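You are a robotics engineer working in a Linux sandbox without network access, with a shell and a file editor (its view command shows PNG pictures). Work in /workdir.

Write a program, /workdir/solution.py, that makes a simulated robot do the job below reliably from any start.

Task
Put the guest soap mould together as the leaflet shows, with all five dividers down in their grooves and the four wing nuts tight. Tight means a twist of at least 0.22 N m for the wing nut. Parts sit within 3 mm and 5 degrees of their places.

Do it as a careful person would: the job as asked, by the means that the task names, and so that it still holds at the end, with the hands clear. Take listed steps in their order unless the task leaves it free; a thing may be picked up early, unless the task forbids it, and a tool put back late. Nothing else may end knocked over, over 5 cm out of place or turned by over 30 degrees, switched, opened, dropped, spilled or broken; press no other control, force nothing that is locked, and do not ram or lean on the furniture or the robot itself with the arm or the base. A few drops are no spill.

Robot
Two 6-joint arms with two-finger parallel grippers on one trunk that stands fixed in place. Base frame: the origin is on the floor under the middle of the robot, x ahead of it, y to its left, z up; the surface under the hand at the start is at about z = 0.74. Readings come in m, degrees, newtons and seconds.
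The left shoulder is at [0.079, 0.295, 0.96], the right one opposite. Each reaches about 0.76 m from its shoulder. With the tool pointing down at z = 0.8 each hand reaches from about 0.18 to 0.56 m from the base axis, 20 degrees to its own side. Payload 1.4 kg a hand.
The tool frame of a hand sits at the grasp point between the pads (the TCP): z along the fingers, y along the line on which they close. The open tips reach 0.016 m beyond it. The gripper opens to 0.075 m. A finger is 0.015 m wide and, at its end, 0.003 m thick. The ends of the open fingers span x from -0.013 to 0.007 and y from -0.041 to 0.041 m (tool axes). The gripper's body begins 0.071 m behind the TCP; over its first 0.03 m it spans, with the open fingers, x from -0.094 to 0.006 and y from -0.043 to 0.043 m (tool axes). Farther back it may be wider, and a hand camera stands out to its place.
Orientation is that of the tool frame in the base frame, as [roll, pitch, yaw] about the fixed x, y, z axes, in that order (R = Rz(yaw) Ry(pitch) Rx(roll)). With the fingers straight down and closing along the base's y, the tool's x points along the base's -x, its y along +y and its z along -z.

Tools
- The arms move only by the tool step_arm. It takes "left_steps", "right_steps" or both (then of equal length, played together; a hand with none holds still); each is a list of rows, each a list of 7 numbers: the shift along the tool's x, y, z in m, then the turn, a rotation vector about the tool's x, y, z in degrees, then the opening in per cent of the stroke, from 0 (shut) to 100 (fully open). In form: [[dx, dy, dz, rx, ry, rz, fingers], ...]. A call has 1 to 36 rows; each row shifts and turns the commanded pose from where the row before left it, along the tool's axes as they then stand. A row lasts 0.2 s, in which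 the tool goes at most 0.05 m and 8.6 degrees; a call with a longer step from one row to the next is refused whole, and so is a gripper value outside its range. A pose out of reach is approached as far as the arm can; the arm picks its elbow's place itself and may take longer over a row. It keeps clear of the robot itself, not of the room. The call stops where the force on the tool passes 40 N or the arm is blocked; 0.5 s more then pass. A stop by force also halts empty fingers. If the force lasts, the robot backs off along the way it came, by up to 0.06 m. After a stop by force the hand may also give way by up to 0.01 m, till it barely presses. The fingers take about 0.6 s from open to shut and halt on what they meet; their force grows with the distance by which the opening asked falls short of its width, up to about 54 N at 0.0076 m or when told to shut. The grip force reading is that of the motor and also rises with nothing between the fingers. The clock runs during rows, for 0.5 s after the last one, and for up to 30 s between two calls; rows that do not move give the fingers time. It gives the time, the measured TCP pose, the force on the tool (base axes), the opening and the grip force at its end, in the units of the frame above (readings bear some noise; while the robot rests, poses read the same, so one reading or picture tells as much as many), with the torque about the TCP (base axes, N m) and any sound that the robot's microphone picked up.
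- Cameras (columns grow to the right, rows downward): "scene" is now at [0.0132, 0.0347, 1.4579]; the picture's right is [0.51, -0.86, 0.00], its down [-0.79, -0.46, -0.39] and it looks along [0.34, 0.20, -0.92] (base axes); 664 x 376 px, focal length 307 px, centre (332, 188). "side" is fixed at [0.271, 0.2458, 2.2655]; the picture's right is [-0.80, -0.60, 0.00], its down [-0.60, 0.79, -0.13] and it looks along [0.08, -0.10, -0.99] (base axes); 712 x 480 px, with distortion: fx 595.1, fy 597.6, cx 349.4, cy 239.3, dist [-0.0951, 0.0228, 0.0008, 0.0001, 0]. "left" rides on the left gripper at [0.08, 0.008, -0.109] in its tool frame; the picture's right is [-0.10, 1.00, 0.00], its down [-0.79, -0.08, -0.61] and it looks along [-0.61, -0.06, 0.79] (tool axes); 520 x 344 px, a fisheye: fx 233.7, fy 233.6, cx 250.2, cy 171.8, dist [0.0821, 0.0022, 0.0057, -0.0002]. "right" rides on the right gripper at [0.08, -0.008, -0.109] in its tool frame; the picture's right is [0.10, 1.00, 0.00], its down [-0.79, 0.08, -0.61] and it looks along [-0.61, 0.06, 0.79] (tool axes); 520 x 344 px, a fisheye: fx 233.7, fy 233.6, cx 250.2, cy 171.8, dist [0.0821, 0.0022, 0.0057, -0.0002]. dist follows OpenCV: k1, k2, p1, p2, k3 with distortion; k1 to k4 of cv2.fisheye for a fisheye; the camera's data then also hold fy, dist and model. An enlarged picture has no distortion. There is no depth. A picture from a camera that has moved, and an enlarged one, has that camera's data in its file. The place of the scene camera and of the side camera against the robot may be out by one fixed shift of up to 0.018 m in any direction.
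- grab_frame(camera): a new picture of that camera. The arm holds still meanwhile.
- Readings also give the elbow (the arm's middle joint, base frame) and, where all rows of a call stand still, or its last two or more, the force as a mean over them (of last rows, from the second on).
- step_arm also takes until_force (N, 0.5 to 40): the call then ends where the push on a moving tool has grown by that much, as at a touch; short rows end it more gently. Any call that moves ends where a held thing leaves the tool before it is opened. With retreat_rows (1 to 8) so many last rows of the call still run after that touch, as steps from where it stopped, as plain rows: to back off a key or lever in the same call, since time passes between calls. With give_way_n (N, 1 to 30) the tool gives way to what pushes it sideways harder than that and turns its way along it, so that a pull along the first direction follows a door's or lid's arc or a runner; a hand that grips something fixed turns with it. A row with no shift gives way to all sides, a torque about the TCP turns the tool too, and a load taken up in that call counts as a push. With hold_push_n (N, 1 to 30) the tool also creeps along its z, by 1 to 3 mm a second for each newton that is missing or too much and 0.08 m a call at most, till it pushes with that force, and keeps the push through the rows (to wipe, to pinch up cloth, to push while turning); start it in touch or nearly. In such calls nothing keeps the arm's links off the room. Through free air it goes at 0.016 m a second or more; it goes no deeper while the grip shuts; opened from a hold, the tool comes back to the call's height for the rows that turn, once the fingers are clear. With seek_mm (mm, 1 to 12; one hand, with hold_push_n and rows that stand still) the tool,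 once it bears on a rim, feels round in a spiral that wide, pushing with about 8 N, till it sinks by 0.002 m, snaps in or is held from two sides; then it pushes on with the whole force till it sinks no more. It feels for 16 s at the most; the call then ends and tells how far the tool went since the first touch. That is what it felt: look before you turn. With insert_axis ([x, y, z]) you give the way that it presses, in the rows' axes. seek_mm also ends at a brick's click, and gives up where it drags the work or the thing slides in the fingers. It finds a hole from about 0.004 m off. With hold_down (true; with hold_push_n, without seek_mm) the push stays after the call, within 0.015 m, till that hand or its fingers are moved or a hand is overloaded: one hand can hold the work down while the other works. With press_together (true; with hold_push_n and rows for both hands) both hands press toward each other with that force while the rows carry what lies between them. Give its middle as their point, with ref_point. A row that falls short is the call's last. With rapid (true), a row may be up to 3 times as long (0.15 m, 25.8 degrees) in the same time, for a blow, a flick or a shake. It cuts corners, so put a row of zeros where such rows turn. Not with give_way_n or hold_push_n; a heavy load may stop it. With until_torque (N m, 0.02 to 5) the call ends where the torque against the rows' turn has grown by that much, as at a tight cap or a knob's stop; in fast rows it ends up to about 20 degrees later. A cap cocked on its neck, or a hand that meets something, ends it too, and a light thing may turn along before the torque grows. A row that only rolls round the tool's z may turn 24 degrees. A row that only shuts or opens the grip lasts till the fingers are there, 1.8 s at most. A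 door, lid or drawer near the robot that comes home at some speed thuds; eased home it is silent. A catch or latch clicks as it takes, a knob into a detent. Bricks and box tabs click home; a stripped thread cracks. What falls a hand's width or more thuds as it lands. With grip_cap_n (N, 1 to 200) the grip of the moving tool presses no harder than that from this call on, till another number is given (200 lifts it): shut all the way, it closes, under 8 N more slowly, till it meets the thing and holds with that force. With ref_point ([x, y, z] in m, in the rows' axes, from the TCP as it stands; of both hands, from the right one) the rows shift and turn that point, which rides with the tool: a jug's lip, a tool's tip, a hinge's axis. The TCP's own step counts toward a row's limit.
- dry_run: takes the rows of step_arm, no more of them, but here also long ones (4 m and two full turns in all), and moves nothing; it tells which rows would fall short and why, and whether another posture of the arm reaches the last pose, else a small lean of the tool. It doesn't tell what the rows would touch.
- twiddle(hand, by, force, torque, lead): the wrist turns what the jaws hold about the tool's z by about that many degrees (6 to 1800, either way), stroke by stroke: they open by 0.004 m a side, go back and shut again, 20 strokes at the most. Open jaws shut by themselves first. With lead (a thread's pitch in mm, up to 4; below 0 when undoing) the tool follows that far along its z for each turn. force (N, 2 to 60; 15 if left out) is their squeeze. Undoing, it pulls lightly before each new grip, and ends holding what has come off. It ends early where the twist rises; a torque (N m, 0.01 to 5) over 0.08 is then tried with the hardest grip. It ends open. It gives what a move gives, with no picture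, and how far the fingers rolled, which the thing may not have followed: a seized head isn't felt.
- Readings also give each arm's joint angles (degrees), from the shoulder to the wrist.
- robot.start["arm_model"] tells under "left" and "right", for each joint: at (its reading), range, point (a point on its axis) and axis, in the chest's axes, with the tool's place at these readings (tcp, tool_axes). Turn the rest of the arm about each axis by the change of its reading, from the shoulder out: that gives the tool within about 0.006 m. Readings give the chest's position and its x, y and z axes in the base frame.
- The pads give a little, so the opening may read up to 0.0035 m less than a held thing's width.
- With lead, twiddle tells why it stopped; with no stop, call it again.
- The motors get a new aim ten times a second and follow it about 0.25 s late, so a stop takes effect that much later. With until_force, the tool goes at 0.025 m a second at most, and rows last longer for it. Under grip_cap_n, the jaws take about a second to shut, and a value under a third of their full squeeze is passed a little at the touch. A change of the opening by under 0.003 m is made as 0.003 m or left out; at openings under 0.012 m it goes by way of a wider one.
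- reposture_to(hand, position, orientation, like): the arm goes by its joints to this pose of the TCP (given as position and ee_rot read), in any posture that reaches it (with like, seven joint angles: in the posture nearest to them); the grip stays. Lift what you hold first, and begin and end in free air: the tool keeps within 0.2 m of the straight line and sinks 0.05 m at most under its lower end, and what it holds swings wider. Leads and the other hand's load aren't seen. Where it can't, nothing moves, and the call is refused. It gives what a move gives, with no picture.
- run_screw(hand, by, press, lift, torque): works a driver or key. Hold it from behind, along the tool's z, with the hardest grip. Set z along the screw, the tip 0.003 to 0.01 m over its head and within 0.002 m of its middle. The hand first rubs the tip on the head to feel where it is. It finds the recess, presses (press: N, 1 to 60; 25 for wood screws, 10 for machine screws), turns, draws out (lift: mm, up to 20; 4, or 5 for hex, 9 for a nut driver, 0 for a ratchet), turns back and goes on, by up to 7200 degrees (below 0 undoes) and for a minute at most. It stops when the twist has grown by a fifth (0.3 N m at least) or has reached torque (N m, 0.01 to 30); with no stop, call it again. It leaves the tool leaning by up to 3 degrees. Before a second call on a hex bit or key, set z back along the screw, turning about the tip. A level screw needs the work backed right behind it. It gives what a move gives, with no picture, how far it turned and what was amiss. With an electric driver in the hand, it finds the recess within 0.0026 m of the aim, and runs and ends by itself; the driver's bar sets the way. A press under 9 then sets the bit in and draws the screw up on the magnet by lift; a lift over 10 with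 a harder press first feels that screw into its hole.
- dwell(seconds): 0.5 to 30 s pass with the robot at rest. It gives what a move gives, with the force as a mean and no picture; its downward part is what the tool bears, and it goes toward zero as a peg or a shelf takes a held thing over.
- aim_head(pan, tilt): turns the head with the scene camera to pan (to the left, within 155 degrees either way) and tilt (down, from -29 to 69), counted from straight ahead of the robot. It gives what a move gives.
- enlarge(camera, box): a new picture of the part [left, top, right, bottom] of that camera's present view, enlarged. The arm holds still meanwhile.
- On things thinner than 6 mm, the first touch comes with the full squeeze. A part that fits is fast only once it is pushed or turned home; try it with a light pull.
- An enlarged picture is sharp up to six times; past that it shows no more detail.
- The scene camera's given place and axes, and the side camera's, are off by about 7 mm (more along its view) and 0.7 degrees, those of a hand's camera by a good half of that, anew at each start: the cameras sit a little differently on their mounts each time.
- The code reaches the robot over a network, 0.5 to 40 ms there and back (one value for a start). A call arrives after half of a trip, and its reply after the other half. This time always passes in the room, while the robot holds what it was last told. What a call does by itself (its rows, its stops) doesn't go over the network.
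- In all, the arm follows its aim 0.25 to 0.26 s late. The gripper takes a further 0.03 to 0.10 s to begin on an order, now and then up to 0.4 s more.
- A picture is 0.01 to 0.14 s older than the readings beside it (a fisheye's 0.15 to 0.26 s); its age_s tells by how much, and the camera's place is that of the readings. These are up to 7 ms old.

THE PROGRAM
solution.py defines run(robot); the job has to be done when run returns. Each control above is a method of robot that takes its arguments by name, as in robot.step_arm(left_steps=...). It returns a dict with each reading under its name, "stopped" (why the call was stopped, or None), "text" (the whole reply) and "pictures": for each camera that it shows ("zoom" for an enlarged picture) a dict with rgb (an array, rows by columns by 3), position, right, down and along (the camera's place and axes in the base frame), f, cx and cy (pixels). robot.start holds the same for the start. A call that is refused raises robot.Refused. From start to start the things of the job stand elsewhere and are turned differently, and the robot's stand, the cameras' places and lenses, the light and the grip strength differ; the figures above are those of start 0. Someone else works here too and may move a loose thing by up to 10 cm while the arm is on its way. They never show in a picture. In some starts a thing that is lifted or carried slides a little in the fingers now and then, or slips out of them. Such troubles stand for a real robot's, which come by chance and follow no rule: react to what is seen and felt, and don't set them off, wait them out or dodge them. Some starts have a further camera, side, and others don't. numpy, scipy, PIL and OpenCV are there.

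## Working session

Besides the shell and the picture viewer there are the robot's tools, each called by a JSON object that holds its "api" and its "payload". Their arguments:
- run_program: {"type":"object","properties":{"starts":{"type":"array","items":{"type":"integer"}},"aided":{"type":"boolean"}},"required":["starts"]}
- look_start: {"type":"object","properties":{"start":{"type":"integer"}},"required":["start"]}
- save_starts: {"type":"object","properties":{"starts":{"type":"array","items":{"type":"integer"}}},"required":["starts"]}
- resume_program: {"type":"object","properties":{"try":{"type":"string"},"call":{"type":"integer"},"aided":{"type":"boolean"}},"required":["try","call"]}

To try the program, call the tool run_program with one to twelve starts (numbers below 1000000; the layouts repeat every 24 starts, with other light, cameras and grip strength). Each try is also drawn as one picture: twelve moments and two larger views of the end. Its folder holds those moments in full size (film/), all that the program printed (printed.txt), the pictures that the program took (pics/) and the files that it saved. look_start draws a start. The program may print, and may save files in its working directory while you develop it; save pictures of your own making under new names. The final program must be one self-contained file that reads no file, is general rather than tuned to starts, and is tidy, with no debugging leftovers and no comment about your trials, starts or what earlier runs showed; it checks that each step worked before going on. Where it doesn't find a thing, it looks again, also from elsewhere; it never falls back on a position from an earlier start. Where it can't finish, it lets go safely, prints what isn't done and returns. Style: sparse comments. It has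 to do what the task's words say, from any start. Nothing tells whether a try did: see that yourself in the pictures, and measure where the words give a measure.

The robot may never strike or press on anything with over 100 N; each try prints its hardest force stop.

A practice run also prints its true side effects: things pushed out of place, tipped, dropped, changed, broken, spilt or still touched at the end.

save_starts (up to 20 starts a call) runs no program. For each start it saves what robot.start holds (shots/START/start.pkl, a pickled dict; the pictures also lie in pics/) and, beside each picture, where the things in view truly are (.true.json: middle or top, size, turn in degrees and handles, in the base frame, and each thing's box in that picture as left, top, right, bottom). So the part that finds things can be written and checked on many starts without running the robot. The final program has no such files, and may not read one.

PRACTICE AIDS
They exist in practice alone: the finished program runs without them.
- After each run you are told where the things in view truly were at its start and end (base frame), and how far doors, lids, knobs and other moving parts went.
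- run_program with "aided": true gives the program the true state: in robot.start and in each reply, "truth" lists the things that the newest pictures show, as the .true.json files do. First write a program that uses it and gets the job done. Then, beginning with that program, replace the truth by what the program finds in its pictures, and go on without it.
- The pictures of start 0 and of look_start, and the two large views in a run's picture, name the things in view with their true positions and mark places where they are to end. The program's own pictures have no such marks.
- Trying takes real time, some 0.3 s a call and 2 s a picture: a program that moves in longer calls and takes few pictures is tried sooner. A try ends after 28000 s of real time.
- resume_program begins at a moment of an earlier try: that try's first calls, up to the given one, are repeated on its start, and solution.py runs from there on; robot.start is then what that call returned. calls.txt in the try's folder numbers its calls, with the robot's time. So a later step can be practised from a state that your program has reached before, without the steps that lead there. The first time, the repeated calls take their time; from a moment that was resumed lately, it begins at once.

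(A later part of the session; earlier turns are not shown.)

```bash
cd /workdir && cat src/i_hands.py
```

```text
# ---------------------------------------------------------------- handling

SLIDE = 7 * MM


def parked(arm):
    return np.array([75 * np.sign(arm.chain.root[1]), 0, 83, 97, 0, 0]) * DEG


class Hands:
    def __init__(self, robot):
        self.robot = robot
        self.arms = [Arm(robot, hand) for hand in HANDS]
        self.eyes = Eyes(robot, self.arms)
        self.parts = self.eyes.parts
        self.survey = Survey(self.eyes)
        self.planner = Planner(self.arms, self.survey)
        self.working, self.thread, self.calibrated = None, None, []

    @property
    def base(self):
        return self.eyes.of("base")[0]

    def route(self, arm, goal):
        """Poses that lead to the goal, no higher than it takes to clear everything on the way."""
        ground = self.planner.ground(arm.held)
        body = hand_skin(round(max(arm.width, arm.opening), 3))
        if arm.held:
            body = np.vstack([body, apply(arm.held.T @ shift(z=-SLIDE), lattice(arm.held.shape.block(), 0.015))])
        inland, best = depth_inside(self.survey.table), (np.inf, None)
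        for radii in ((0, 1), (0.26, 0.46), (0.26, 0.40), (0.3, 0.34)):
            stops = []
            for T in (arm.tool.T, goal):
                out = (T[:3, 3] - arm.chain.root) * (1, 1, 0)
                stops.append(pose(p=unit(out) * np.clip(np.linalg.norm(out), *radii) - out) @ T)
            knots = [arm.angles_for(T) for T in (arm.tool.T, *stops, goal)]
            path = [knots[0]]
            for a, b in zip(knots, knots[1:]):
                path += list(np.linspace(a, b, 1 + int(np.ceil(2.5 * arm.strides(a, b, 0.6) - 0.01)))[1:])
            poses, read = np.array([(arm.true_pose(q), arm.chain.pose(q)) for q in path]).swapaxes(0, 1)
            lift = np.maximum(0.014 - ground.gap(poses, body, 0.014), 0)
            lift = np.array([lift[max(i - 2, 0):i + 3].max() for i in range(len(lift))])
            lift = np.minimum(np.maximum.accumulate(lift), np.maximum.accumulate(lift[::-1])[::-1])
            poses[:, 2, 3] += lift
            read[:, 2, 3] += lift
            q, spare = arm.chain.solve(read)
            strain = np.maximum(arm.chain.limits[:, 0] - q, q - np.minimum(arm.chain.limits[:, 1], FOLDED + 5 * DEG)).max() + 3 * DEG
            cost = lift.max() + 0.0003 * len(path) + 4 * max(-spare.min(), 0) + 2 * max(strain, 0)
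            cost += 0.002 * np.sum(lookup(inland, poses[:, :3, 3]) < 0.015) * bool(arm.held)
            best = min(best, (cost, poses), key=lambda b: b[0])
        if best[0] > 0.3:
            raise Trouble("the way is blocked")
        return best[1]

    def travel(self, arm, goal):
        poses = self.route(arm, goal)
        arm.along([poses[0]], 0.012, list(poses[2:-1:2]) + [poses[-1]], [goal])
        arm.trim(goal, 0.35)

    def park(self):
        if self.working:
            self.travel(self.working, self.working.true_pose(parked(self.working)))
        self.working = None

    def use(self, arm):
        if self.working is not arm:
            self.park()
            self.working = arm
        if arm not in self.calibrated:
            self.calibrate(arm)
            self.calibrated.append(arm)

    def calibrate(self, arm):
        """Looks at the fingertips and the table from a few postures."""
        toward = self.base.world[:2, 3] - arm.chain.root[:2]
        mounted = seen = 0
        arm.opening = STROKE
        for swing, twist_, lean in ((-5, 0, -15), (10, 45, 0), (-15, -45, 0), (20, 0, 0), (0, 20, -25), (-30, 0, 0)):
            angle = np.arctan2(toward[1], toward[0]) + swing * DEG * np.sign(arm.chain.root[1]) * -1
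            spot = arm.chain.root[:2] + 0.39 * np.array([np.cos(angle), np.sin(angle)])
            self.travel(arm, flat(*spot, angle + twist_ * DEG, TABLE + 0.16) @ DOWN @ turn(y=lean * DEG))
            mounted = mounted or self.eyes.calibrate_mount(arm)
            if mounted:
                self.eyes.fit(arm, self.eyes.view(arm), {p: level(p, DISTURBED * 0.5) for p in self.parts if p.parent is None}, (6, 4, 2, 1))
                seen += 1
            if seen == 3:
                return
        if not seen:
            raise Trouble(f"the {arm.hand} camera does not show the fingertips")

    def spot(self, arm, part, wide):
        """Looks at a part on the table or in the rack from close by."""
        view = self.eyes.view(arm, [part.middle] * (part.kind == "nut"))
        root = part.parent or part
        if part.kind == "nut":
            self.eyes.fit(arm, view)
            angles, span, step = (range(-90, 90, 6), 0.012, MM) if wide else (range(-8, 9, 2), 0.003, 0.5 * MM)
            for _ in range(1 + wide):
                score = search(view, part, self.parts, [turn(z=a * DEG) for a in angles], grid(span, span, 0, step), step)
                log("  search %.2f" % score)
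                if score > 0.25:
                    break
                span *= 2.5
            fit = self.eyes.fit(arm, view, reaches=(1, 0.5))
        elif wide:
            fit = self.eyes.fit(arm, view, {root: 0.5 * FALLEN if root.propped else level(root, DISTURBED)}, (8, 5, 3, 2, 1, 0.5))
        else:
            fit = self.eyes.fit(arm, view, reaches=(3, 2, 1, 0.5))
        if wide or self.eyes.shows(view, part):
            self.eyes.confirm(arm, fit, part)
        return view

    def hunt(self, spot):
        """Looks for a fallen bar from several sides with a hand camera."""
        views = [self.survey.view]
        for arm, T in self.planner.vantages(spot):
            self.use(arm)
            arm.opening = STROKE
            self.travel(arm, T)
            view = self.eyes.view(arm)
            self.eyes.fit(arm, view)
            views.append(View(frozen(arm.camera), view.pictures, map(frozen, view.hiding)))
        dump(self, views, spot)  # dev
        T = locate(SHAPES["bar"], views, self.parts, spot)
        if T is not None:
            middle = T @ shift(z=BAR_H / 2)
            forms = [Part(kind, middle @ turn(x=roll * DEG) @ shift(z=-SHAPES[kind].size[2] / 2))
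                     for kind, roll in (("bar", 0), ("bar", 180), ("on_edge", 90), ("on_edge", 270))]
            part = min(forms, key=lambda p: min(self.planner.picks(p, self.planner.ground())[0].min() + RELAY * (p.kind != "bar"), 20) - p.T[2, 2])
            if part.T[2, 2] > np.cos(4 * DEG) and part.T[2, 3] < TABLE + 2.5 * MM:
                part.T = flat(*part.T[:2, 3], yaw_of(part.T))
            log("HUNTED", part.kind, part.middle * 1000, part.T[2, :3], true_error(self, part))
            self.parts.append(part)
        return T is not None

    def reach(self, arm, T, within):
        arm.glide(T, 0.006)
        arm.trim(T, 0.35)
        e = arm.error(T)  # dev
        arm.settle(T, within, 2)
        log("   reach", e / U, arm.error(T) / U, arm.force)
        return np.all(np.abs(arm.error(T)) < 2 * within)

    def take(self, move):
        """Picks a part up, unless a close look shows that it lies otherwise than the move was planned for."""
        part, arm, grasps = move.part, move.arm, GRASPS[move.part.kind]
        self.use(arm)
        grip = tipped(move.tip) @ grasps.poses[move.grasp]
        rise = part.shape.size[2] - apply(grasps.poses[move.grasp], TIP * UP)[2]
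        arm.opening = max(grasps.opening(move.grasp, move.tip), 0.04)
        self.travel(arm, part.world @ shift(z=rise + 0.03) @ grip)
        planned, cost = part.world, self.planner.pick_cost(move)
        view = self.spot(arm, part, True)
        if part.kind in WALLS and groove_side(view, part, self.parts) < -0.25:
            part.T = part.T @ turn(z=np.pi)
            return
        if np.any(np.abs(untwist(inv(planned) @ part.world)) > sigmas(3, 3, 3, 3, 3, 3)) and self.planner.pick_cost(move) > cost + 1.3:
            log("  REPLAN", untwist(inv(planned) @ part.world) / U, cost, self.planner.pick_cost(move))
            return
        arm.opening = grasps.opening(move.grasp, move.tip)
        self.reach(arm, part.world @ shift(z=rise + 0.007) @ grip, sigmas(3, 2.5, 4, 1.5, 1.5, 1.5))
        self.spot(arm, part, False)
        if not self.reach(arm, part.world @ grip, sigmas(2, 1.5, 1.2 if part.kind in ("nut", "bar") else 3.5, 1.5, 1.5, 1.5)):
            raise Lost(f"the fingers do not get round the {part.shape.name}")
        if part.parent:
            part.T = part.T @ shift(z=1.5 * MM)
        move.origin = part.world
        self.seize(move, 3 * MM)

    def seize(self, move, play_along):
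        """Shuts the fingers on the part that stands between them, notes how it lies in the hand, and lifts it."""
        part, arm, grasps = move.part, move.arm, GRASPS[move.part.kind]
        off = untwist(inv(part.world @ tipped(move.tip) @ grasps.poses[move.grasp]) @ arm.tool.T) * (1, 0, 1, 0, 1, 0)
        arm.jaws(0)
        log("took", part.kind, off / U, "width", arm.width, arm.reply[arm.hand + "_grip_force"])
        thickness = grasps.thickness[move.grasp]
        if not max(thickness - 5 * MM, MM) < arm.width < thickness + 2.5 * MM:
            raise Lost(f"the fingers missed the {part.shape.name}")
        part.parent, part.T, arm.held, arm.grasped = arm.tool, inv(grasps.poses[move.grasp] @ twist(off)), part, arm.width
        if part.kind in DIVIDERS:
            view, turns = self.close_up(arm), turns_about(0.04 * UP, (0, 1, 0), np.arange(-2, 2.1, 0.5))
            search(view, part, [part], turns, grid(play_along, 0, 0, 0.25 * MM), 0.4 * MM, (0, -1), 0.05, 0.03)
            Fit([view], [part], {part: sigmas(1.5, 0.3, 0.2, 0.4, 1.2, 0.5)}, reaches=(1, 0.5))
            log("  reference", untwist(grasps.poses[move.grasp] @ twist(off) @ part.T) / U)
        part.gripped = part.T
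        arm.glide(shift(z=0.02) @ arm.tool.T, 0.005)

    def let_go(self, move, parent=None):
        move.arm.held = None
        move.part.attach(parent)
        move.arm.jaws(GRASPS[move.part.kind].opening(move.grasp))

    def regrip(self, move, ledge):
        """Stands a divider on a ledge and takes it afresh, which undoes any sliding in the fingers."""
        arm, part, grip = move.arm, move.part, GRASPS[move.part.kind].poses[move.grasp]
        part.T = inv(grip) @ shift(x=(grip @ part.T)[0, 3])
        self.travel(arm, shift(z=0.035) @ ledge @ inv(part.T))
        self.reach(arm, shift(z=0.028) @ ledge @ inv(part.T), sigmas(2, 1.5, 3, 1.5, 1.5, 1))
        arm.glide(shift(z=-MM) @ ledge @ inv(part.T), 0.003)
        log("  on ledge", untwist(inv(ledge) @ part.world) / U, arm.force)
        self.let_go(move)
        part.T, part.askew = ledge @ shift(x=(inv(ledge) @ part.T)[0, 3]), False
        self.seize(move, 7 * MM)

    def close_up(self, arm):
        """A view with the held part's near end enlarged."""
        part = arm.held
        near = np.sign(apply(inv(part.T), arm.camera.T[:3, 3])[0]) * min(part.shape.size[0] / 2 - 0.01, 0.08)
        return self.eyes.view(arm, [part.middle if part.kind == "nut" else apply(part.world, (near, 0, 0))])

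    def study(self, arm):
        """Looks at the part in the hand and at what lies below it. A divider, seen edge-on, shows only that it slid, not how."""
        part, view = arm.held, self.close_up(arm)
        before, pivot = part.T, apply(inv(part.T), 0.6 * TIP * UP)
        if part.kind != "nut":
            shifts = grid(4 * MM, 0, 12 * MM, MM) - 9 * MM * UP
            search(view, part, [part], turns_about(pivot, (0, 1, 0), range(-24, 25, 2)), shifts, MM, (0, -1), 0.25, 0.08, (8, 1, 1))
        elif self.eyes.shows(view, part):
            search(view, part, [part], turns_about(pivot, (0, 1, 0), range(-18, 19, 3)), grid(2 * MM, 0, 4 * MM) - 3 * MM * UP, reluctance=0.1)
        slid = untwist(inv(before) @ part.T)
        if np.all(np.abs(slid) < sigmas(4.5, 9, 2.6, 9, 3.5, 9)):
            part.T = before
        elif part.kind in DIVIDERS:
            log("  SLID", slid / U)
            part.T, part.askew = before, True
        else:
            log("  SLID", slid / U)
            part.gripped = part.T
        expected = part.gripped @ twist(untwist(inv(part.gripped) @ part.T) * (1, 0, 1, 0, 1, 0))
        fit = self.eyes.fit(arm, view, {part: (sigmas(2, 0.3, 1.0, 0.4, 1.5, 0.5), expected)}, (3, 2, 1, 0.5))
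        log("  study", slid[::2] / U[::2], "across %.2f/%d" % fit.support(part, across=True))
        return fit

    def face(self, move, hover):
        """Studies the held part over the mould; makes sure that the mould is there and that the grip is still good."""
        move.arm.shake(hover)
        move.arm.trim(hover, 0.7)
        self.eyes.confirm(move.arm, self.study(move.arm), self.base)
        part = move.part
        depth = part.shape.size[2] - apply(inv(part.T), TIP * UP)[2]
        pivoted = np.linalg.norm(untwist(GRASPS[part.kind].poses[move.grasp] @ part.T)[3:])
        if part.kind not in DIVIDERS and (depth < dict(bar=4, nut=12).get(part.kind, 9) * MM or pivoted > 14 * DEG):
            move.tries = np.inf
            raise Trouble(f"the {part.shape.name} has slid too far in the fingers")

    def set_down(self, move):
        arm, part = move.arm, move.part
        self.travel(arm, shift(z=0.02) @ move.goal @ inv(part.T))
        self.study(arm)
        self.reach(arm, shift(z=0.006) @ move.goal @ inv(part.T), sigmas(3, 3, 3, 1, 1, 2))
        arm.glide(shift(z=-0.003) @ move.goal @ inv(part.T), 0.003)
        arm.wait()
        log("set down", untwist(inv(move.goal) @ part.world) / U)
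        self.let_go(move)
        part.relays += 1
        part.T, part.lost = flat(*part.T[:2, 3], yaw_of(part.T)), part.kind in TOPPLE
        arm.glide(pose(p=move.goal[:3, 2] * (part.shape.size[2] + 0.01)) @ arm.tool.T, 0.008)

    def drag(self, arm, stud, grasp, pull):
        """Pulls the base by a stud, and tells whether it came along."""
        self.use(arm)
        grip = GRASPS["stud"].poses[grasp]

        def at(z=0.0):
            return pose(p=apply(self.base.world, stud) + z * UP) @ grip

        arm.opening = 0.04
        self.travel(arm, at(0.04))
        self.spot(arm, self.base, True)
        arm.opening = GRASPS["stud"].opening(grasp)
        self.reach(arm, at(0.024), sigmas(2, 2, 3, 2, 2, 2))
        self.reach(arm, at(), sigmas(1.5, 2, 3, 2, 2, 2))
        arm.jaws(0)
        if arm.width < 2 * MM:
            raise Lost("the fingers missed the stud")
        start, before = arm.tool.T, apply(self.base.T, stud)
        arm.glide(pose(p=pull + 0.008 * unit(pull)) @ start, 0.006)
        arm.wait()
        log("dragged", pull / MM, (arm.tool.T - start)[:3, 3] / MM, "width", arm.width, "force", arm.force)
        arm.shake(arm.tool.T, 1.2)
        self.base.T = dragged(self.base.T, stud, (arm.tool.T - start)[:3, 3])[-1]
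        expected = self.base.T  # dev
        arm.jaws(GRASPS["stud"].opening(grasp))
        arm.glide(shift(z=0.045) @ arm.tool.T)
        view = self.eyes.view(arm)
        search(view, self.base, self.parts, turns_about(stud, UP, range(-16, 17)), grid(0.008, 0.008, 0, 2 * MM), 2 * MM)
        self.eyes.confirm(arm, self.eyes.fit(arm, view, {self.base: level(self.base, DISTURBED)}), self.base)
        log("   base off model", untwist(inv(expected) @ self.base.T) / U)
        return (apply(self.base.T, stud) - before) @ pull > 0.3 * pull @ pull

    def seated(self, arm, part):
        """Looks at a part in its slot from aside, where its height shows, and tells whether it is down."""
        seat, above = part.T, shift(z=0.045) @ arm.tool.T
        arm.glide(above, 0.008)
        offsets = np.array([0, -0.03, 0.03, -0.055, 0.055])
        stands = np.array([pose(p=y * part.world[:3, 1]) @ above for y in offsets])
        self.travel(arm, stands[np.argmin(np.minimum(arm.effort(stands), 9) - 70 * np.abs(offsets))])
        view = self.eyes.view(arm)
        self.eyes.fit(arm, view, {part: sigmas(1, 1, 2, 1, 1, 0.5)})
        T = part.T  # dev
        s0 = search(view, part, self.parts, [np.eye(4)], grid(0, 0, MM, MM), MM, (0,))  # dev
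        part.T = T  # dev
        s1 = search(view, part, self.parts, turns_about((0, 0, 0), (0, 1, 0), range(-18, 19)), grid(0, 0, 0.018, MM) + 0.026 * UP, MM, (0,))  # dev
        part.T = T  # dev
        log("  aside %.0f" % (np.linalg.norm((arm.tool.T - above)[:2, 3]) / MM), "scores %.2f %.2f" % (s0, s1))
        search(view, part, self.parts, turns_about((0, 0, 0), (0, 1, 0), range(-18, 19)), grid(0, 0, 0.023, MM) + 0.021 * UP, MM, (0,), reluctance=0.05)
        fit = self.eyes.fit(arm, view, {part: sigmas(1, 1, 2, 1, 1, 0.5)}, (2, 1, 0.5))
        ends = apply(inv(seat) @ part.T, np.outer((-0.5, 0.5), (part.shape.size[0], 0, 0)))
        log("  placed", part.kind, untwist(inv(part.nominal) @ part.T) / U, ends[:, 2] / MM, "%.2f/%d" % fit.support(part), "across %.2f/%d" % fit.support(part, across=True))
        return ends[:, 2].max() < 4.5 * MM and fit.support(part)[0] > 0.4

    def insert(self, move):
        arm, part = move.arm, move.part
        mating = Mating(self.eyes, move)
        self.travel(arm, mating.hover())
        for attempt in range(4):
            self.face(move, mating.hover())
            if part.askew and part.kind in DIVIDERS:
                self.regrip(move, mating.ledge())
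                self.travel(arm, mating.hover())
                self.face(move, mating.hover())
            if mating.enter(attempt):
                break
            mating.withdraw()
            part.askew = True
        else:
            raise Trouble(f"the {part.shape.name} does not go in")
        part.slot, part.nominal = move.slot, SLOTS[part.kind][move.slot] @ mating.way
        self.let_go(move, self.base)
        part.T = inv(self.base.world) @ mating.seat()
        part.done = self.seated(arm, part)
        if not part.done:
            part.slot, part.askew = None, True
            part.attach(None)

    def start_nut(self, move):
        arm, nut, thread = move.arm, move.part, self.thread
        self.travel(arm, thread.aim(14))
        for attempt in range(4):
            self.face(move, thread.aim(12))
            try:
                if thread.start(attempt):
                    nut.slot = move.slot
                    return thread.swing_back(True)
            except Lost:
                nut.slot, nut.lost = move.slot, False
                thread.release()
                raise
        raise Trouble("the wing nut does not take on its stud")

    def return_to_nut(self, move):
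        arm, nut, thread = move.arm, move.part, self.thread
        self.use(arm)
        arm.opening = Threading.OPEN
        self.travel(arm, thread.around(35))
        if not thread.inspect():
            nut.slot, nut.lost = None, True
            nut.attach(None)
            raise Lost("the wing nut is not on its stud")
        arm.glide(thread.around(), 0.006)
        thread.line_up()

    def screw(self, move):
        """Starts the nut in the hand, or takes up one that is on its stud already, and runs it down until it is tight."""
        arm = move.arm
        thread = self.thread = Threading(self.eyes, move)
        if arm.held:
            self.start_nut(move)
        else:
            self.return_to_nut(move)
        for stroke in range(20):
            if thread.stroke():
                break
            thread.swing_back(stroke % 4 == 3)
        else:
            raise Trouble("the wing nut does not come tight")
        thread.release()
        arm.wait(3)
        arm.glide(shift(z=0.035) @ arm.tool.T, 0.008)
        thread.inspect()
        if thread.height > Threading.SEATED + 3:
            raise Trouble("the wing nut is stuck above the bar")
        move.part.done = True
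```

```bash
cd /workdir && cat src/i_mate.py src/j_job.py
```

```text
ON_STUDS = ("long", "bar")
BACK = 10.5


class Mating:
    """Steers a held part over its slot.

    A stance is, in mm: the shift toward the end away from the camera, then the sideways shift of that end and of the
    near end, then the heights of their lower corners.
    """

    def __init__(self, eyes, move):
        self.eyes, self.arm, self.part, self.kind, self.slot = eyes, move.arm, move.part, move.part.kind, move.slot
        self.base, self.length = eyes.of("base")[0], self.part.shape.size[0]
        self.way = turn(z=np.pi * round(yaw_of(inv(self.base.world @ SLOTS[self.kind][self.slot]) @ move.goal) / np.pi))
        self.far = -np.sign(apply(inv(self.part.T), self.arm.camera.T[:3, 3])[0])
        self.entry = ENTRY[self.kind] / MM

    def seat(self):
        """Where the part belongs, going by where the walls that hold its ends have come to stand."""
        T = SLOTS[self.kind][self.slot]
        hosts = [p for p in self.eyes.of(dict(short="long", yellow="short", blue="long").get(self.kind)) if p.slot is not None]
        if len(hosts) == 2:
            ends = apply(T, np.outer((-0.5, 0.5), (self.length, 0, 0))) + WALL_H * UP
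            for end in ends:
                host = min(hosts, key=lambda p: np.linalg.norm(p.T[:3, 3] - end))
                end[:] = apply(host.T @ inv(host.nominal), end)
            T = flat(*ends.mean(0)[:2], np.arctan2(*(ends[1] - ends[0])[1::-1]), T[2, 3])
        return self.base.world @ T @ self.way

    def aim(self, *stance):
        x, far_y, near_y, far_z, near_z = np.array(stance) * MM
        slant = turn(0, self.far * (near_z - far_z) / self.length, self.far * (far_y - near_y) / self.length)
        return self.seat() @ shift(self.far * x, (far_y + near_y) / 2, (far_z + near_z) / 2) @ slant @ inv(self.part.T)

    def stance(self):
        ends = apply(inv(self.seat()) @ self.part.world, np.outer((0.5, -0.5), (self.far * self.length, 0, 0))) / MM
        return np.r_[self.far * ends[:, 0].mean(), ends[:, 1], ends[:, 2]]

    def steer(self, *legs):
        """Each leg is a stance and the number of rows to get there."""
        stances = [self.stance()]
        for *stance, rows in legs:
            stances += list(np.linspace(stances[-1], stance, rows + 1)[1:])
        return self.arm.run(self.arm.track([self.aim(*stance) for stance in stances[1:]]))

    def over(self, height):
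        return self.aim(0, 0, 0, height, height)

    def hover(self):
        if self.kind in ON_STUDS:
            return self.over(self.entry + 18)
        return self.aim(-BACK, 0, 0, self.entry + 15, self.entry + 27)

    def ledge(self):
        """A place near its slot where a divider stands level: on a long wall, or across the long dividers."""
        if self.kind == "yellow":
            places = [self.base.world @ flat(0, k * STUD_Y, 0, PLATE + WALL_H) @ self.way for k in (-1, 1)]
        else:
            places = [self.seat() @ shift(-self.far * BACK * MM, k * CELL_X / 2, ENTRY["blue"]) for k in (-1, 1)]
        return min(places, key=lambda T: min(self.arm.effort(T @ inv(self.part.T)), 9) + 30 * np.linalg.norm((T - self.seat())[:3, 3]))

    def onto_studs(self):
        above, below = self.over(self.entry + 4), self.entry - 9
        self.arm.glide(above, 0.003)
        self.arm.settle(above, sigmas(1, 1, 2.5, 0.8, 0.5, 0.4), 4)
        log("  above", self.stance())
        self.steer((0, 0, 0, below, below, 5))
        for size in (2.2, 3):
            log("  pressed", self.stance(), self.arm.force)
            if self.stance()[3:].max() < self.entry - 4.5:
                return True
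            self.arm.shake(self.over(below), size)
        return self.stance()[3:].max() < self.entry - 4.5

    def into_slots(self, x, far, near):
        """Zigzags down to a slanting stance, so that the lower edge finds the slots of the long dividers."""
        rise = self.entry + 3 - np.interp(0.25, (0, 1), (far, near))
        above = self.aim(x, 0, 0, far + rise, near + rise)
        self.arm.glide(above, 0.003)
        self.arm.settle(above, sigmas(2.5, 0.9, 2.5, 1.5, 1.5, 0.6), 3)
        log("  over slots", self.stance())
        zigzag = (0, 4, 2), (2, 6, 2), (-2.4, 7.5, 5), (2.4, 9.5, 5), (-1.2, 13, 4)
        self.steer(*[(x, y, y, far + rise - sunk, near + rise - sunk, rows) for y, sunk, rows in zigzag], (x, 0, 0, far, near, 3))

    def into_grooves(self, attempt):
        """The far end dips into the mould and feels along the wall for its groove; then the near end comes down."""
        top, push, wide = WALL_H / MM, 4 + 0.7 * attempt, 4.5 + 0.7 * attempt
        low, high = top - 12.5 - 2.5 * attempt, top + 7 - attempt
        sweep = ((0.55 * wide, 2), (-wide, 6), (wide, 7), (0, 3))
        dip = (-BACK - attempt, 0, 0, low, high)
        if self.kind == "blue":
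            follow, sunk = -1, top - 16
            self.into_slots(dip[0], low, high)
        else:
            follow, sunk = 1, top - 10
            self.steer((*dip, 7))
        log("  dipped", self.stance(), self.arm.force)
        if self.stance()[3] > low + 3 or abs(self.stance()[1]) > 2.2:
            self.arm.shake(self.aim(*dip))
            log("  shaken", self.stance(), self.arm.force)
        self.steer((push, 0, 0, low, high, 5), *[(push, y, follow * y, low, high, rows) for y, rows in sweep], (push, 0, 0, sunk, top - 10, 7))
        log("  lowered", self.stance(), self.arm.force)
        if self.stance()[4] > top - 6.5:
            self.steer(*[(push, 0, y, sunk, top - 10, rows) for y, rows in sweep], (1.5, 0, 0, top - 12, top - 12, 2))
            log("  swept", self.stance(), self.arm.force)
        return self.stance()[3:].max() < top - 5

    def enter(self, attempt):
        return (self.onto_studs() if self.kind in ON_STUDS else self.into_grooves(attempt)) and self.press_home(attempt)

    def press_home(self, attempt):
        """Goes down in stages, so that a jam is felt before it is forced, and shakes the part where it sticks."""
        height, stage, jams = self.stance()[3:].mean(), 11, 0
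        while jams < 3:
            goal = height - stage if height > stage + 2 else -3.5
            self.steer((0, 0, 0, goal, goal, 1 + int((height - goal) / 5)))
            if goal < 0 or self.stance()[3:].mean() > goal + 4.5:
                self.arm.shake(self.over(goal - 2 * jams * (goal < 0)), 2.1 + 0.3 * jams)
            height = self.stance()[3:].mean()
            log("  down", self.stance(), self.arm.force)
            if self.stance()[3:].max() < 2 and goal < -2.5 or abs(self.stance()[0]) > 6.5:
                break
            jams, stage = (jams + 1, 11) if height > goal + 4.5 else (jams, 16)
        self.arm.run([self.arm.q] * 2)
        return height < (7 if attempt == 0 or self.kind in DIVIDERS else 18)

    def withdraw(self):
        *place, far, near = self.stance()
        lift = max(self.entry + 6 - min(far, near), 0)
        self.steer((*np.clip(place, -2, 2), far + lift, near + lift, 1 + int(lift / 6)))
        self.arm.glide(self.hover(), 0.005)


# ---------------------------------------------------------------- the job

class Job(Hands):
    PATIENCE = 16

    def __init__(self, robot):
        super().__init__(robot)
        self.move = self.place = None
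        self.pulls_left = 0

    def loose(self, kind=None):
        return [p for p in self.parts if p.kind in SLOTS and p.slot is None and kind in (None, p.kind)]

    def free(self, kind):
        return [i for i in range(len(SLOTS[kind])) if i not in [p.slot for p in self.eyes.of(kind)]]

    def undone(self):
        counts = {kind: len(slots) - sum(p.done for p in self.eyes.of(kind)) for kind, slots in SLOTS.items()}
        return {kind: n for kind, n in counts.items() if n}

    def withdraw(self):
        arm = self.working
        if arm:
            if arm.held and arm.held.slot is not None:
                self.thread.release()
            if not arm.held:
                arm.jaws(min(max(arm.opening, arm.width + 0.014), STROKE))
            arm.glide(shift(z=0.03) @ arm.tool.T, 0.006)
            self.park()

    def take_stock(self):
        """Gets the arms out of the picture and looks over the table, from more sides while anything is missing."""
        self.withdraw()
        for pan, tilt in ((15, 58), (-15, 55), (42, 55), (10, 45)):
            self.survey.run(pan, tilt)
            log("STOCK", self.survey.missing(), [(p.kind, p.middle[:2].round(3).tolist()) for p in self.loose() if p.parent is None])
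            if self.survey.wanted("bar") and self.eyes.of("base") and not any(arm.held for arm in self.arms):
                lost = [p.middle * (1, 1, 0) + (TABLE + 0.035) * UP for p in self.survey.phantoms if p.shape.name == "clamp bar"]
                any(self.hunt(spot) for spot in self.survey.traces("bar") + lost[-1:])
                self.park()
                self.survey.find_clutter()
            if not self.survey.missing():
                return
        if not self.eyes.of("base"):
            raise Stuck("the mould base is not to be found")

    def put_aside(self, move):
        """Gives a move whose part is in the hand a free spot for its goal."""
        aside = None if move.part.kind in DIVIDERS else self.planner.relay(move.part, begun=move).goal
        move.slot, move.goal = None, move.origin if aside is None else aside

    def deliver(self, move):
        self.use(move.arm)
        move.tries += 1
        if move.tries > 2 and move.part.kind not in DIVIDERS:
            self.put_aside(move)
        if move.slot is None:
            self.set_down(move)
        elif move.part.kind == "nut":
            self.screw(move)
        else:
            self.insert(move)

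    def carry_out(self, move):
        log("MOVE", say(move))
        self.move = move
        self.take(move)
        if move.arm.held:
            self.deliver(move)

    def fetch_base(self):
        """Takes one step toward having the base within easy reach of both arms; tells whether one was needed."""
        planner, base = self.planner, self.base
        if self.place is None:
            for arm in self.arms[::-1]:
                if arm not in self.calibrated:
                    self.use(arm)
            self.place, self.pulls_left = planner.choose_place(base, self.loose(), {kind: self.free(kind) for kind in SLOTS}), 12
            log("PLACE", untwist(inv(base.T) @ self.place) / U)
        if not self.pulls_left:
            return False
        workable = np.isfinite(planner.convenience(base.T[None], {"nut": ([], self.free("nut") or [0])})[0])
        if workable and np.linalg.norm(apply(self.place, STUDS) - apply(base.T, STUDS), axis=1).mean() < 0.012:
            self.place = base.T
        move = planner.clearing(base, self.place, self.loose())
        drag = None if move else planner.next_drag(base, self.place, 0.006 if workable else -0.006)
        if move:
            self.carry_out(move)
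        elif drag:
            self.pulls_left -= 1
            if not self.drag(*drag):
                self.pulls_left //= 3
        elif np.any(self.place != base.T):
            log("base", untwist(inv(self.place) @ base.T) / U)
            self.place = base.T
        else:
            self.pulls_left = 0
        return True

    def step(self):
        if self.move and self.move.arm.held:
            return self.deliver(self.move)
        self.move = None
        checkpoint(self)
        kind = next(iter(self.undone()))
        fallen = self.eyes.of("on_edge") + [p for p in self.loose() if p.propped]
        for part in fallen:
            move = self.planner.relay(part) if part.kind not in (kind, *DIVIDERS) else None
            if move and np.isfinite(move.cost):
                return self.carry_out(move)
        if self.fetch_base():
            return
        started = [p for p in self.eyes.of(kind) if p.slot is not None and not p.done]
        if started and not self.loose(kind):
            self.move = self.planner.retightening(started[0])
            self.screw(self.move)
        elif self.loose(kind):
            parts = [p for p in fallen if p.kind == kind] or self.loose(kind)
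            self.carry_out(self.planner.next_move(parts, {i: self.base.world @ SLOTS[kind][i] for i in self.free(kind)}))
        else:
            raise Stuck(f"a {SHAPES[kind].name} is not to be had")

    def work(self):
        play({arm: [parked(arm)] * 3 for arm in self.arms})
        unsure, troubles = True, 0
        for _ in range(90):
            try:
                if unsure or any(part.lost for part in self.parts):
                    self.take_stock()
                unsure = False
                if not self.undone():
                    break
                self.step()
            except Trouble as trouble:
                log("TROUBLE", trouble.args[0])
                unsure, troubles = True, troubles + 1
                if troubles > self.PATIENCE:
                    break
                if isinstance(trouble, Stuck):
                    self.place = None
                elif self.move:
                    self.planner.discourage(self.move)

    def finish(self):
        """Leaves the hands empty and clear, and says what is left to do."""
        with suppress(Trouble):
            if self.move and self.move.arm.held and self.move.part.slot is None:
                self.put_aside(self.move)
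                self.deliver(self.move)
        with suppress(Trouble):
            self.withdraw()
        for kind, count in self.undone().items():
            print(f"Not done: {count} x {SHAPES[kind].name}")


def run(robot):
    job = Job(robot)
    job.work()
    job.finish()
```

```bash
cd /workdir && cat src/a_base.py src/b_shapes.py
```

```text
"""Assembles the guest soap mould with both arms, guided by model fits to the camera pictures."""
from contextlib import suppress
from functools import cached_property, lru_cache
from itertools import product

import cv2
import numpy as np
from scipy.ndimage import label
from scipy.optimize import linear_sum_assignment
from scipy.spatial import ConvexHull
from scipy.spatial.transform import Rotation

MM = 0.001
DEG = np.pi / 180
TABLE = 0.74
HANDS = ("left", "right")
UP = np.array([0.0, 0.0, 1.0])


class Trouble(Exception):
    pass


class Lost(Trouble):
    """A part is not where it was believed to be."""


class Stuck(Trouble):
    """No move is known that would bring the job further."""


# ---------------------------------------------------------------- geometry

def rot(v):
    return cv2.Rodrigues(np.asarray(v, float))[0]


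def rotvec(R):
    return Rotation.from_matrix(R).as_rotvec()


def pose(R=None, p=None):
    T = np.eye(4)
    if R is not None:
        T[:3, :3] = R
    if p is not None:
        T[:3, 3] = p
    return T


def shift(x=0.0, y=0.0, z=0.0):
    return pose(p=(x, y, z))


def turn(x=0.0, y=0.0, z=0.0):
    return pose(rot((x, y, z)))


def flat(x, y, yaw, z=TABLE):
    return pose(rot((0, 0, yaw)), (x, y, z))


def inv(T):
    return pose(T[:3, :3].T, -T[:3, :3].T @ T[:3, 3])


def apply(T, X):
    return np.asarray(X, float) @ T[:3, :3].T + T[:3, 3]


def twist(v):
    return pose(rot(v[3:]), v[:3])


def untwist(T):
    return np.r_[T[:3, 3], rotvec(T[:3, :3])]


def yaw_of(T):
    return np.arctan2(T[1, 0], T[0, 0])


def wrap(a, period=2 * np.pi):
    return (a + period / 2) % period - period / 2


def unit(v):
    return v / np.maximum(np.linalg.norm(v, axis=-1, keepdims=True), 1e-12)


def nearest_rotation(M):
    u, _, v = np.linalg.svd(M)
    return u @ v


def blend(A, B, t):
    return A @ twist(t * untwist(inv(A) @ B))


def sigmas(*v):
    """Three lengths in mm and three angles in degrees."""
    return np.array(v, float) * ([MM] * 3 + [DEG] * 3)



# ---------------------------------------------------------------- shapes

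GREEN, GREY, WOOD, BROWN, YELLOW, BLUE, OTHER, WHITE, BLACK, STEEL = range(10)
PLAIN, HOLE, ROD, RING = range(4)

PLATE = 19 * MM
WALL_H = 42 * MM
BAR_H = 15 * MM
HUB_H = 8.8 * MM
STUD_X, STUD_Y, STUD_TOP = 108.3 * MM, 72.2 * MM, 87 * MM
CELL_X, CELL_Y, END_X = 43.3 * MM, 21.65 * MM, 91.1 * MM
SLOT, WIDE_SLOT = (4.3 * MM, 3.85 * MM), (13.1 * MM, 4.9 * MM)
RACK_PITCH, RACK_FLOOR = 35 * MM, 6 * MM
STROKE = 75 * MM
TIP = 16 * MM


class Solid:
    """A convex body."""

    def __init__(self, corners):
        self.corners = np.array(corners, float)
        self.planes = np.unique(ConvexHull(self.corners).equations.round(7), axis=0)

    def blocks(self, eye, X, inset):
        start = self.planes[:, :3] @ eye + self.planes[:, 3] + inset
        rate = (X - eye) @ self.planes[:, :3].T
        with np.errstate(divide="ignore", invalid="ignore"):
            t = -start / rate
        enter = np.where(rate < 0, t, 0.0).max(1)
        leave = np.where(rate >= 0, t, 1.0).min(1)
        return np.maximum(enter, 0) < np.minimum(leave, 1)

    def distance(self, X):
        return (X @ self.planes[:, :3].T + self.planes[:, 3]).max(-1)


def box(x0, x1, y0, y1, z0, z1):
    return Solid([(x, y, z) for x in (x0, x1) for y in (y0, y1) for z in (z0, z1)])


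def post(x, y, z0, z1, radius):
    return Solid([(x + radius * np.cos(t), y + radius * np.sin(t), z) for t in np.arange(10) * np.pi / 5 for z in (z0, z1)])


class Shape:
    """Points along a part's edges, each with its direction and the normals of the two faces that meet there."""

    def __init__(self, name, colour, size, spacing=3.1 * MM):
        self.name, self.colour, self.size, self.spacing = name, colour, np.array(size) * MM, spacing
        self.rows = np.zeros((0, 15))
        self.solids, self.rounding = [], 0.0

    def add(self, P, along, a, b, radius, kind=PLAIN, colour=None):
        n = len(P)
        tail = [radius, kind, self.colour if colour is None else colour]
        self.rows = np.vstack([self.rows, np.hstack([P] + [np.broadcast_to(v, (n, 3)) for v in (along, a, b, tail)])])

    def edge(self, p, q, a, b, radius, kind=PLAIN, colour=None):
        p, q = np.array(p, float), np.array(q, float)
        length = np.linalg.norm(q - p)
        trim = min(0.25 * length, 0.4 * self.spacing)
        s = np.linspace(trim, length - trim, max(int(length / self.spacing) + 2, 4 if length > 3 * MM else 1)) / length
        self.add(p + s[:, None] * (q - p), (q - p) / length, a, b, radius, kind, colour)

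    def prism(self, outline, lo, hi, radius, frame=np.eye(3)):
        """An anticlockwise outline, drawn out along the third of the frame's axes."""
        pts = np.array(outline, float) @ frame[:2]
        w, self.rounding = frame[2], radius
        steps = unit(np.roll(pts, -1, 0) - pts)
        normals = np.cross(steps, np.cross(frame[0], frame[1]))
        for i, p in enumerate(pts):
            q = pts[(i + 1) % len(pts)]
            self.edge(p + lo * w, q + lo * w, -w, normals[i], radius)
            if hi is not None:
                self.edge(p + hi * w, q + hi * w, w, normals[i], radius)
                if normals[i - 1] @ steps[i] < -0.5:
                    self.edge(p + lo * w, p + hi * w, normals[i - 1], normals[i], radius)

    def ring(self, x, y, z, radius, kind=HOLE, colour=None, n=20):
        t = np.arange(n) * 2 * np.pi / n
        out = np.c_[np.cos(t), np.sin(t), np.zeros(n)]
        self.add(radius * out + (x, y, z), np.cross(UP, out), UP, -out if kind == HOLE else out, 0.0, kind, colour)

    def rod(self, x, y, z0, z1, radius):
        for side in (1, -1):
            self.edge((x, y, z0), (x, y, z1), (side, 0, 0), (0, 0, 0), radius, ROD, STEEL)

    @cached_property
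    def hull(self):
        return Solid(np.vstack([solid.corners for solid in self.solids]))

    def block(self):
        (l, w, h) = self.size
        return box(-l / 2, l / 2, -w / 2, w / 2, 0, h)


UPRIGHT = np.array([(1.0, 0, 0), (0, 0, 1), (0, 1, 0)])


def rectangle(l, w):
    return [(-l / 2, -w / 2), (l / 2, -w / 2), (l / 2, w / 2), (-l / 2, w / 2)]


def wall(name, size, grooves):
    """The grooves (middle, width, depth) are on the +y side."""
    s = Shape(name, WOOD, size)
    s.grooves = np.array(grooves)
    right, y = s.size[:2] / 2
    left = -right
    outline = rectangle(*s.size[:2])[:3]
    s.solids.append(box(left, right, -y, y - max(g[2] for g in grooves), 0, WALL_H))
    for x, w, d in sorted(grooves, reverse=True):
        outline += [(x + w / 2, y), (x + w / 2, y - d), (x - w / 2, y - d), (x - w / 2, y)]
        s.solids.append(box(x + w / 2, right, -y, y, 0, WALL_H))
        right = x - w / 2
    s.solids.append(box(left, right, -y, y, 0, WALL_H))
    s.prism(outline + [(left, y)], 0, WALL_H, 0.5 * MM)
    return s


def long_wall():
    s = wall("long wall", (244, 18, 42), [(k * CELL_X, *SLOT) for k in (-1, 0, 1)] + [(k * END_X, *WIDE_SLOT) for k in (-1, 1)])
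    for k in (-1, 1):
        s.ring(k * STUD_X, 0, WALL_H - 0.8 * MM, 3.7 * MM)
    return s


def divider(name, colour, length, cuts, from_top):
    s = Shape(name, colour, (length, 3.2, 50.4))
    (l, t, _), h = s.size / 2, s.size[2]
    w, c, z = 2.2 * MM, 1.8 * MM, 24.5 * MM
    outline = [(-l, 0), (l, 0), (l, h)]
    for x in sorted(cuts, reverse=True):
        outline += [(x + w + c, h), (x + w, h - c), (x + w, z), (x - w, z), (x - w, h - c), (x - w - c, h)]
    outline.append((-l, h))
    if not from_top:
        outline = [(x, h - z) for x, z in outline[::-1]]
    s.prism(outline, -t, t, 0.3 * MM, UPRIGHT)
    s.solids.append(s.block())
    return s


def plank(name, size):
    s = Shape(name, BROWN, size)
    s.prism(rectangle(*s.size[:2]), 0, s.size[2], 0.7 * MM)
    s.solids.append(s.block())
    return s


def clamp_bar():
    s = plank("clamp bar", (172.2, 30, 15))
    for k in (-1, 1):
        s.ring(k * STUD_Y, 0, BAR_H - 0.8 * MM, 3.85 * MM)
    return s


def mould_base():
    s = Shape("base", GREY, (248, 176, 19))
    s.prism(rectangle(*s.size[:2]), 3 * MM, PLATE, 2 * MM)
    s.solids.append(s.block())
    for x in (-STUD_X, STUD_X):
        for y in (-STUD_Y, STUD_Y):
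            s.rod(x, y, PLATE + 2 * MM, STUD_TOP - 2 * MM, 3 * MM)
            s.ring(x, y, STUD_TOP, 2 * MM, RING, STEEL, 12)
            s.solids.append(post(x, y, PLATE, STUD_TOP, 3 * MM))
    return s


def wing_nut():
    s = Shape("wing nut", STEEL, (34, 15, 18), 1.3 * MM)
    s.ring(0, 0, HUB_H - 0.3 * MM, 7.0 * MM, RING, n=36)
    s.ring(0, 0, HUB_H - 0.4 * MM, 3.3 * MM, n=24)
    s.prism([(7.4 * MM * np.cos(t), 7.4 * MM * np.sin(t)) for t in np.arange(30) * np.pi / 15], 0, None, 0.3 * MM)
    s.rod(0, 0, 0.5 * MM, HUB_H - 0.5 * MM, 7.2 * MM)
    s.solids.append(post(0, 0, 0, HUB_H - 0.4 * MM, 7.3 * MM))
    wing = np.array([(6.5, 2.6), (10.9, 3.2), (16.7, 9.2), (17, 15), (13.6, 18), (9.3, 17.1), (5.8, 8.4)]) * MM
    for outline in (wing, wing[::-1] * (-1, 1)):
        s.prism(outline, -1.7 * MM, 1.7 * MM, 0.4 * MM, UPRIGHT)
        s.solids.append(Solid([(x, y, z) for x, z in outline for y in (-1.7 * MM, 1.7 * MM)]))
    return s


def finger(side):
    """In the tool's frame with the jaws shut; sections are (z, x from, x to, thickness)."""
    s = Shape("finger", BLACK, (0, 0, 0), 1.0 * MM)
    sections = np.array(FINGER) * MM
    rings = [[(x, side * y, z) for x in (x0, x1) for y in (0, t)] for z, x0, x1, t in sections]
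    s.solids = [Solid(a + b) for a, b in zip(rings, rings[1:])]
    (slant, _, inner, outer), (slant2, _, _, outer2) = rings[:2]
    X, Y = np.array([1.0, 0, 0]), np.array([0.0, side, 0])
    s.edge(outer, outer2, X, Y, 0.3 * MM)
    s.edge(inner, outer, X, UP, 0.3 * MM)
    s.edge(inner, slant, -Y, UP, 0.3 * MM)
    s.edge(slant, slant2, -Y, unit(UP - X), 0.3 * MM)
    return s


FINGER = [(16, -3, 5, 3), (-4, -23, 6, 6.5), (-26, -46, 6.5, 15), (-52, -75, 7, 24), (-75, -90, 7, 24)]
SHAPES = dict(base=mould_base(), long=long_wall(), bar=clamp_bar(), nut=wing_nut(), rack=plank("rack", (70, 168.5, 19)),
              on_edge=plank("clamp bar", (172.2, 15, 30)),
              short=wall("short wall", (135, 12, 42), [(k * CELL_Y, *SLOT) for k in (-1, 1)]),
              yellow=divider("long divider", YELLOW, 177, (-CELL_X, 0, CELL_X), True),
              blue=divider("short divider", BLUE, 132.9, (-CELL_Y, CELL_Y), False))
FINGERS = {side: finger(side) for side in (-1, 1)}
PALM = Shape("palm", BLACK, (0, 0, 0))
PALM.solids.append(box(-0.094, 0.006, -0.045, 0.045, -0.2, -0.064))
MOULD = Shape("mould", WOOD, (248, 176, 72))
MOULD.solids += [MOULD.block()] + [box(k * 0.093, k * 0.124, -0.088, 0.088, 0, 0.088) for k in (-1, 1)]
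```

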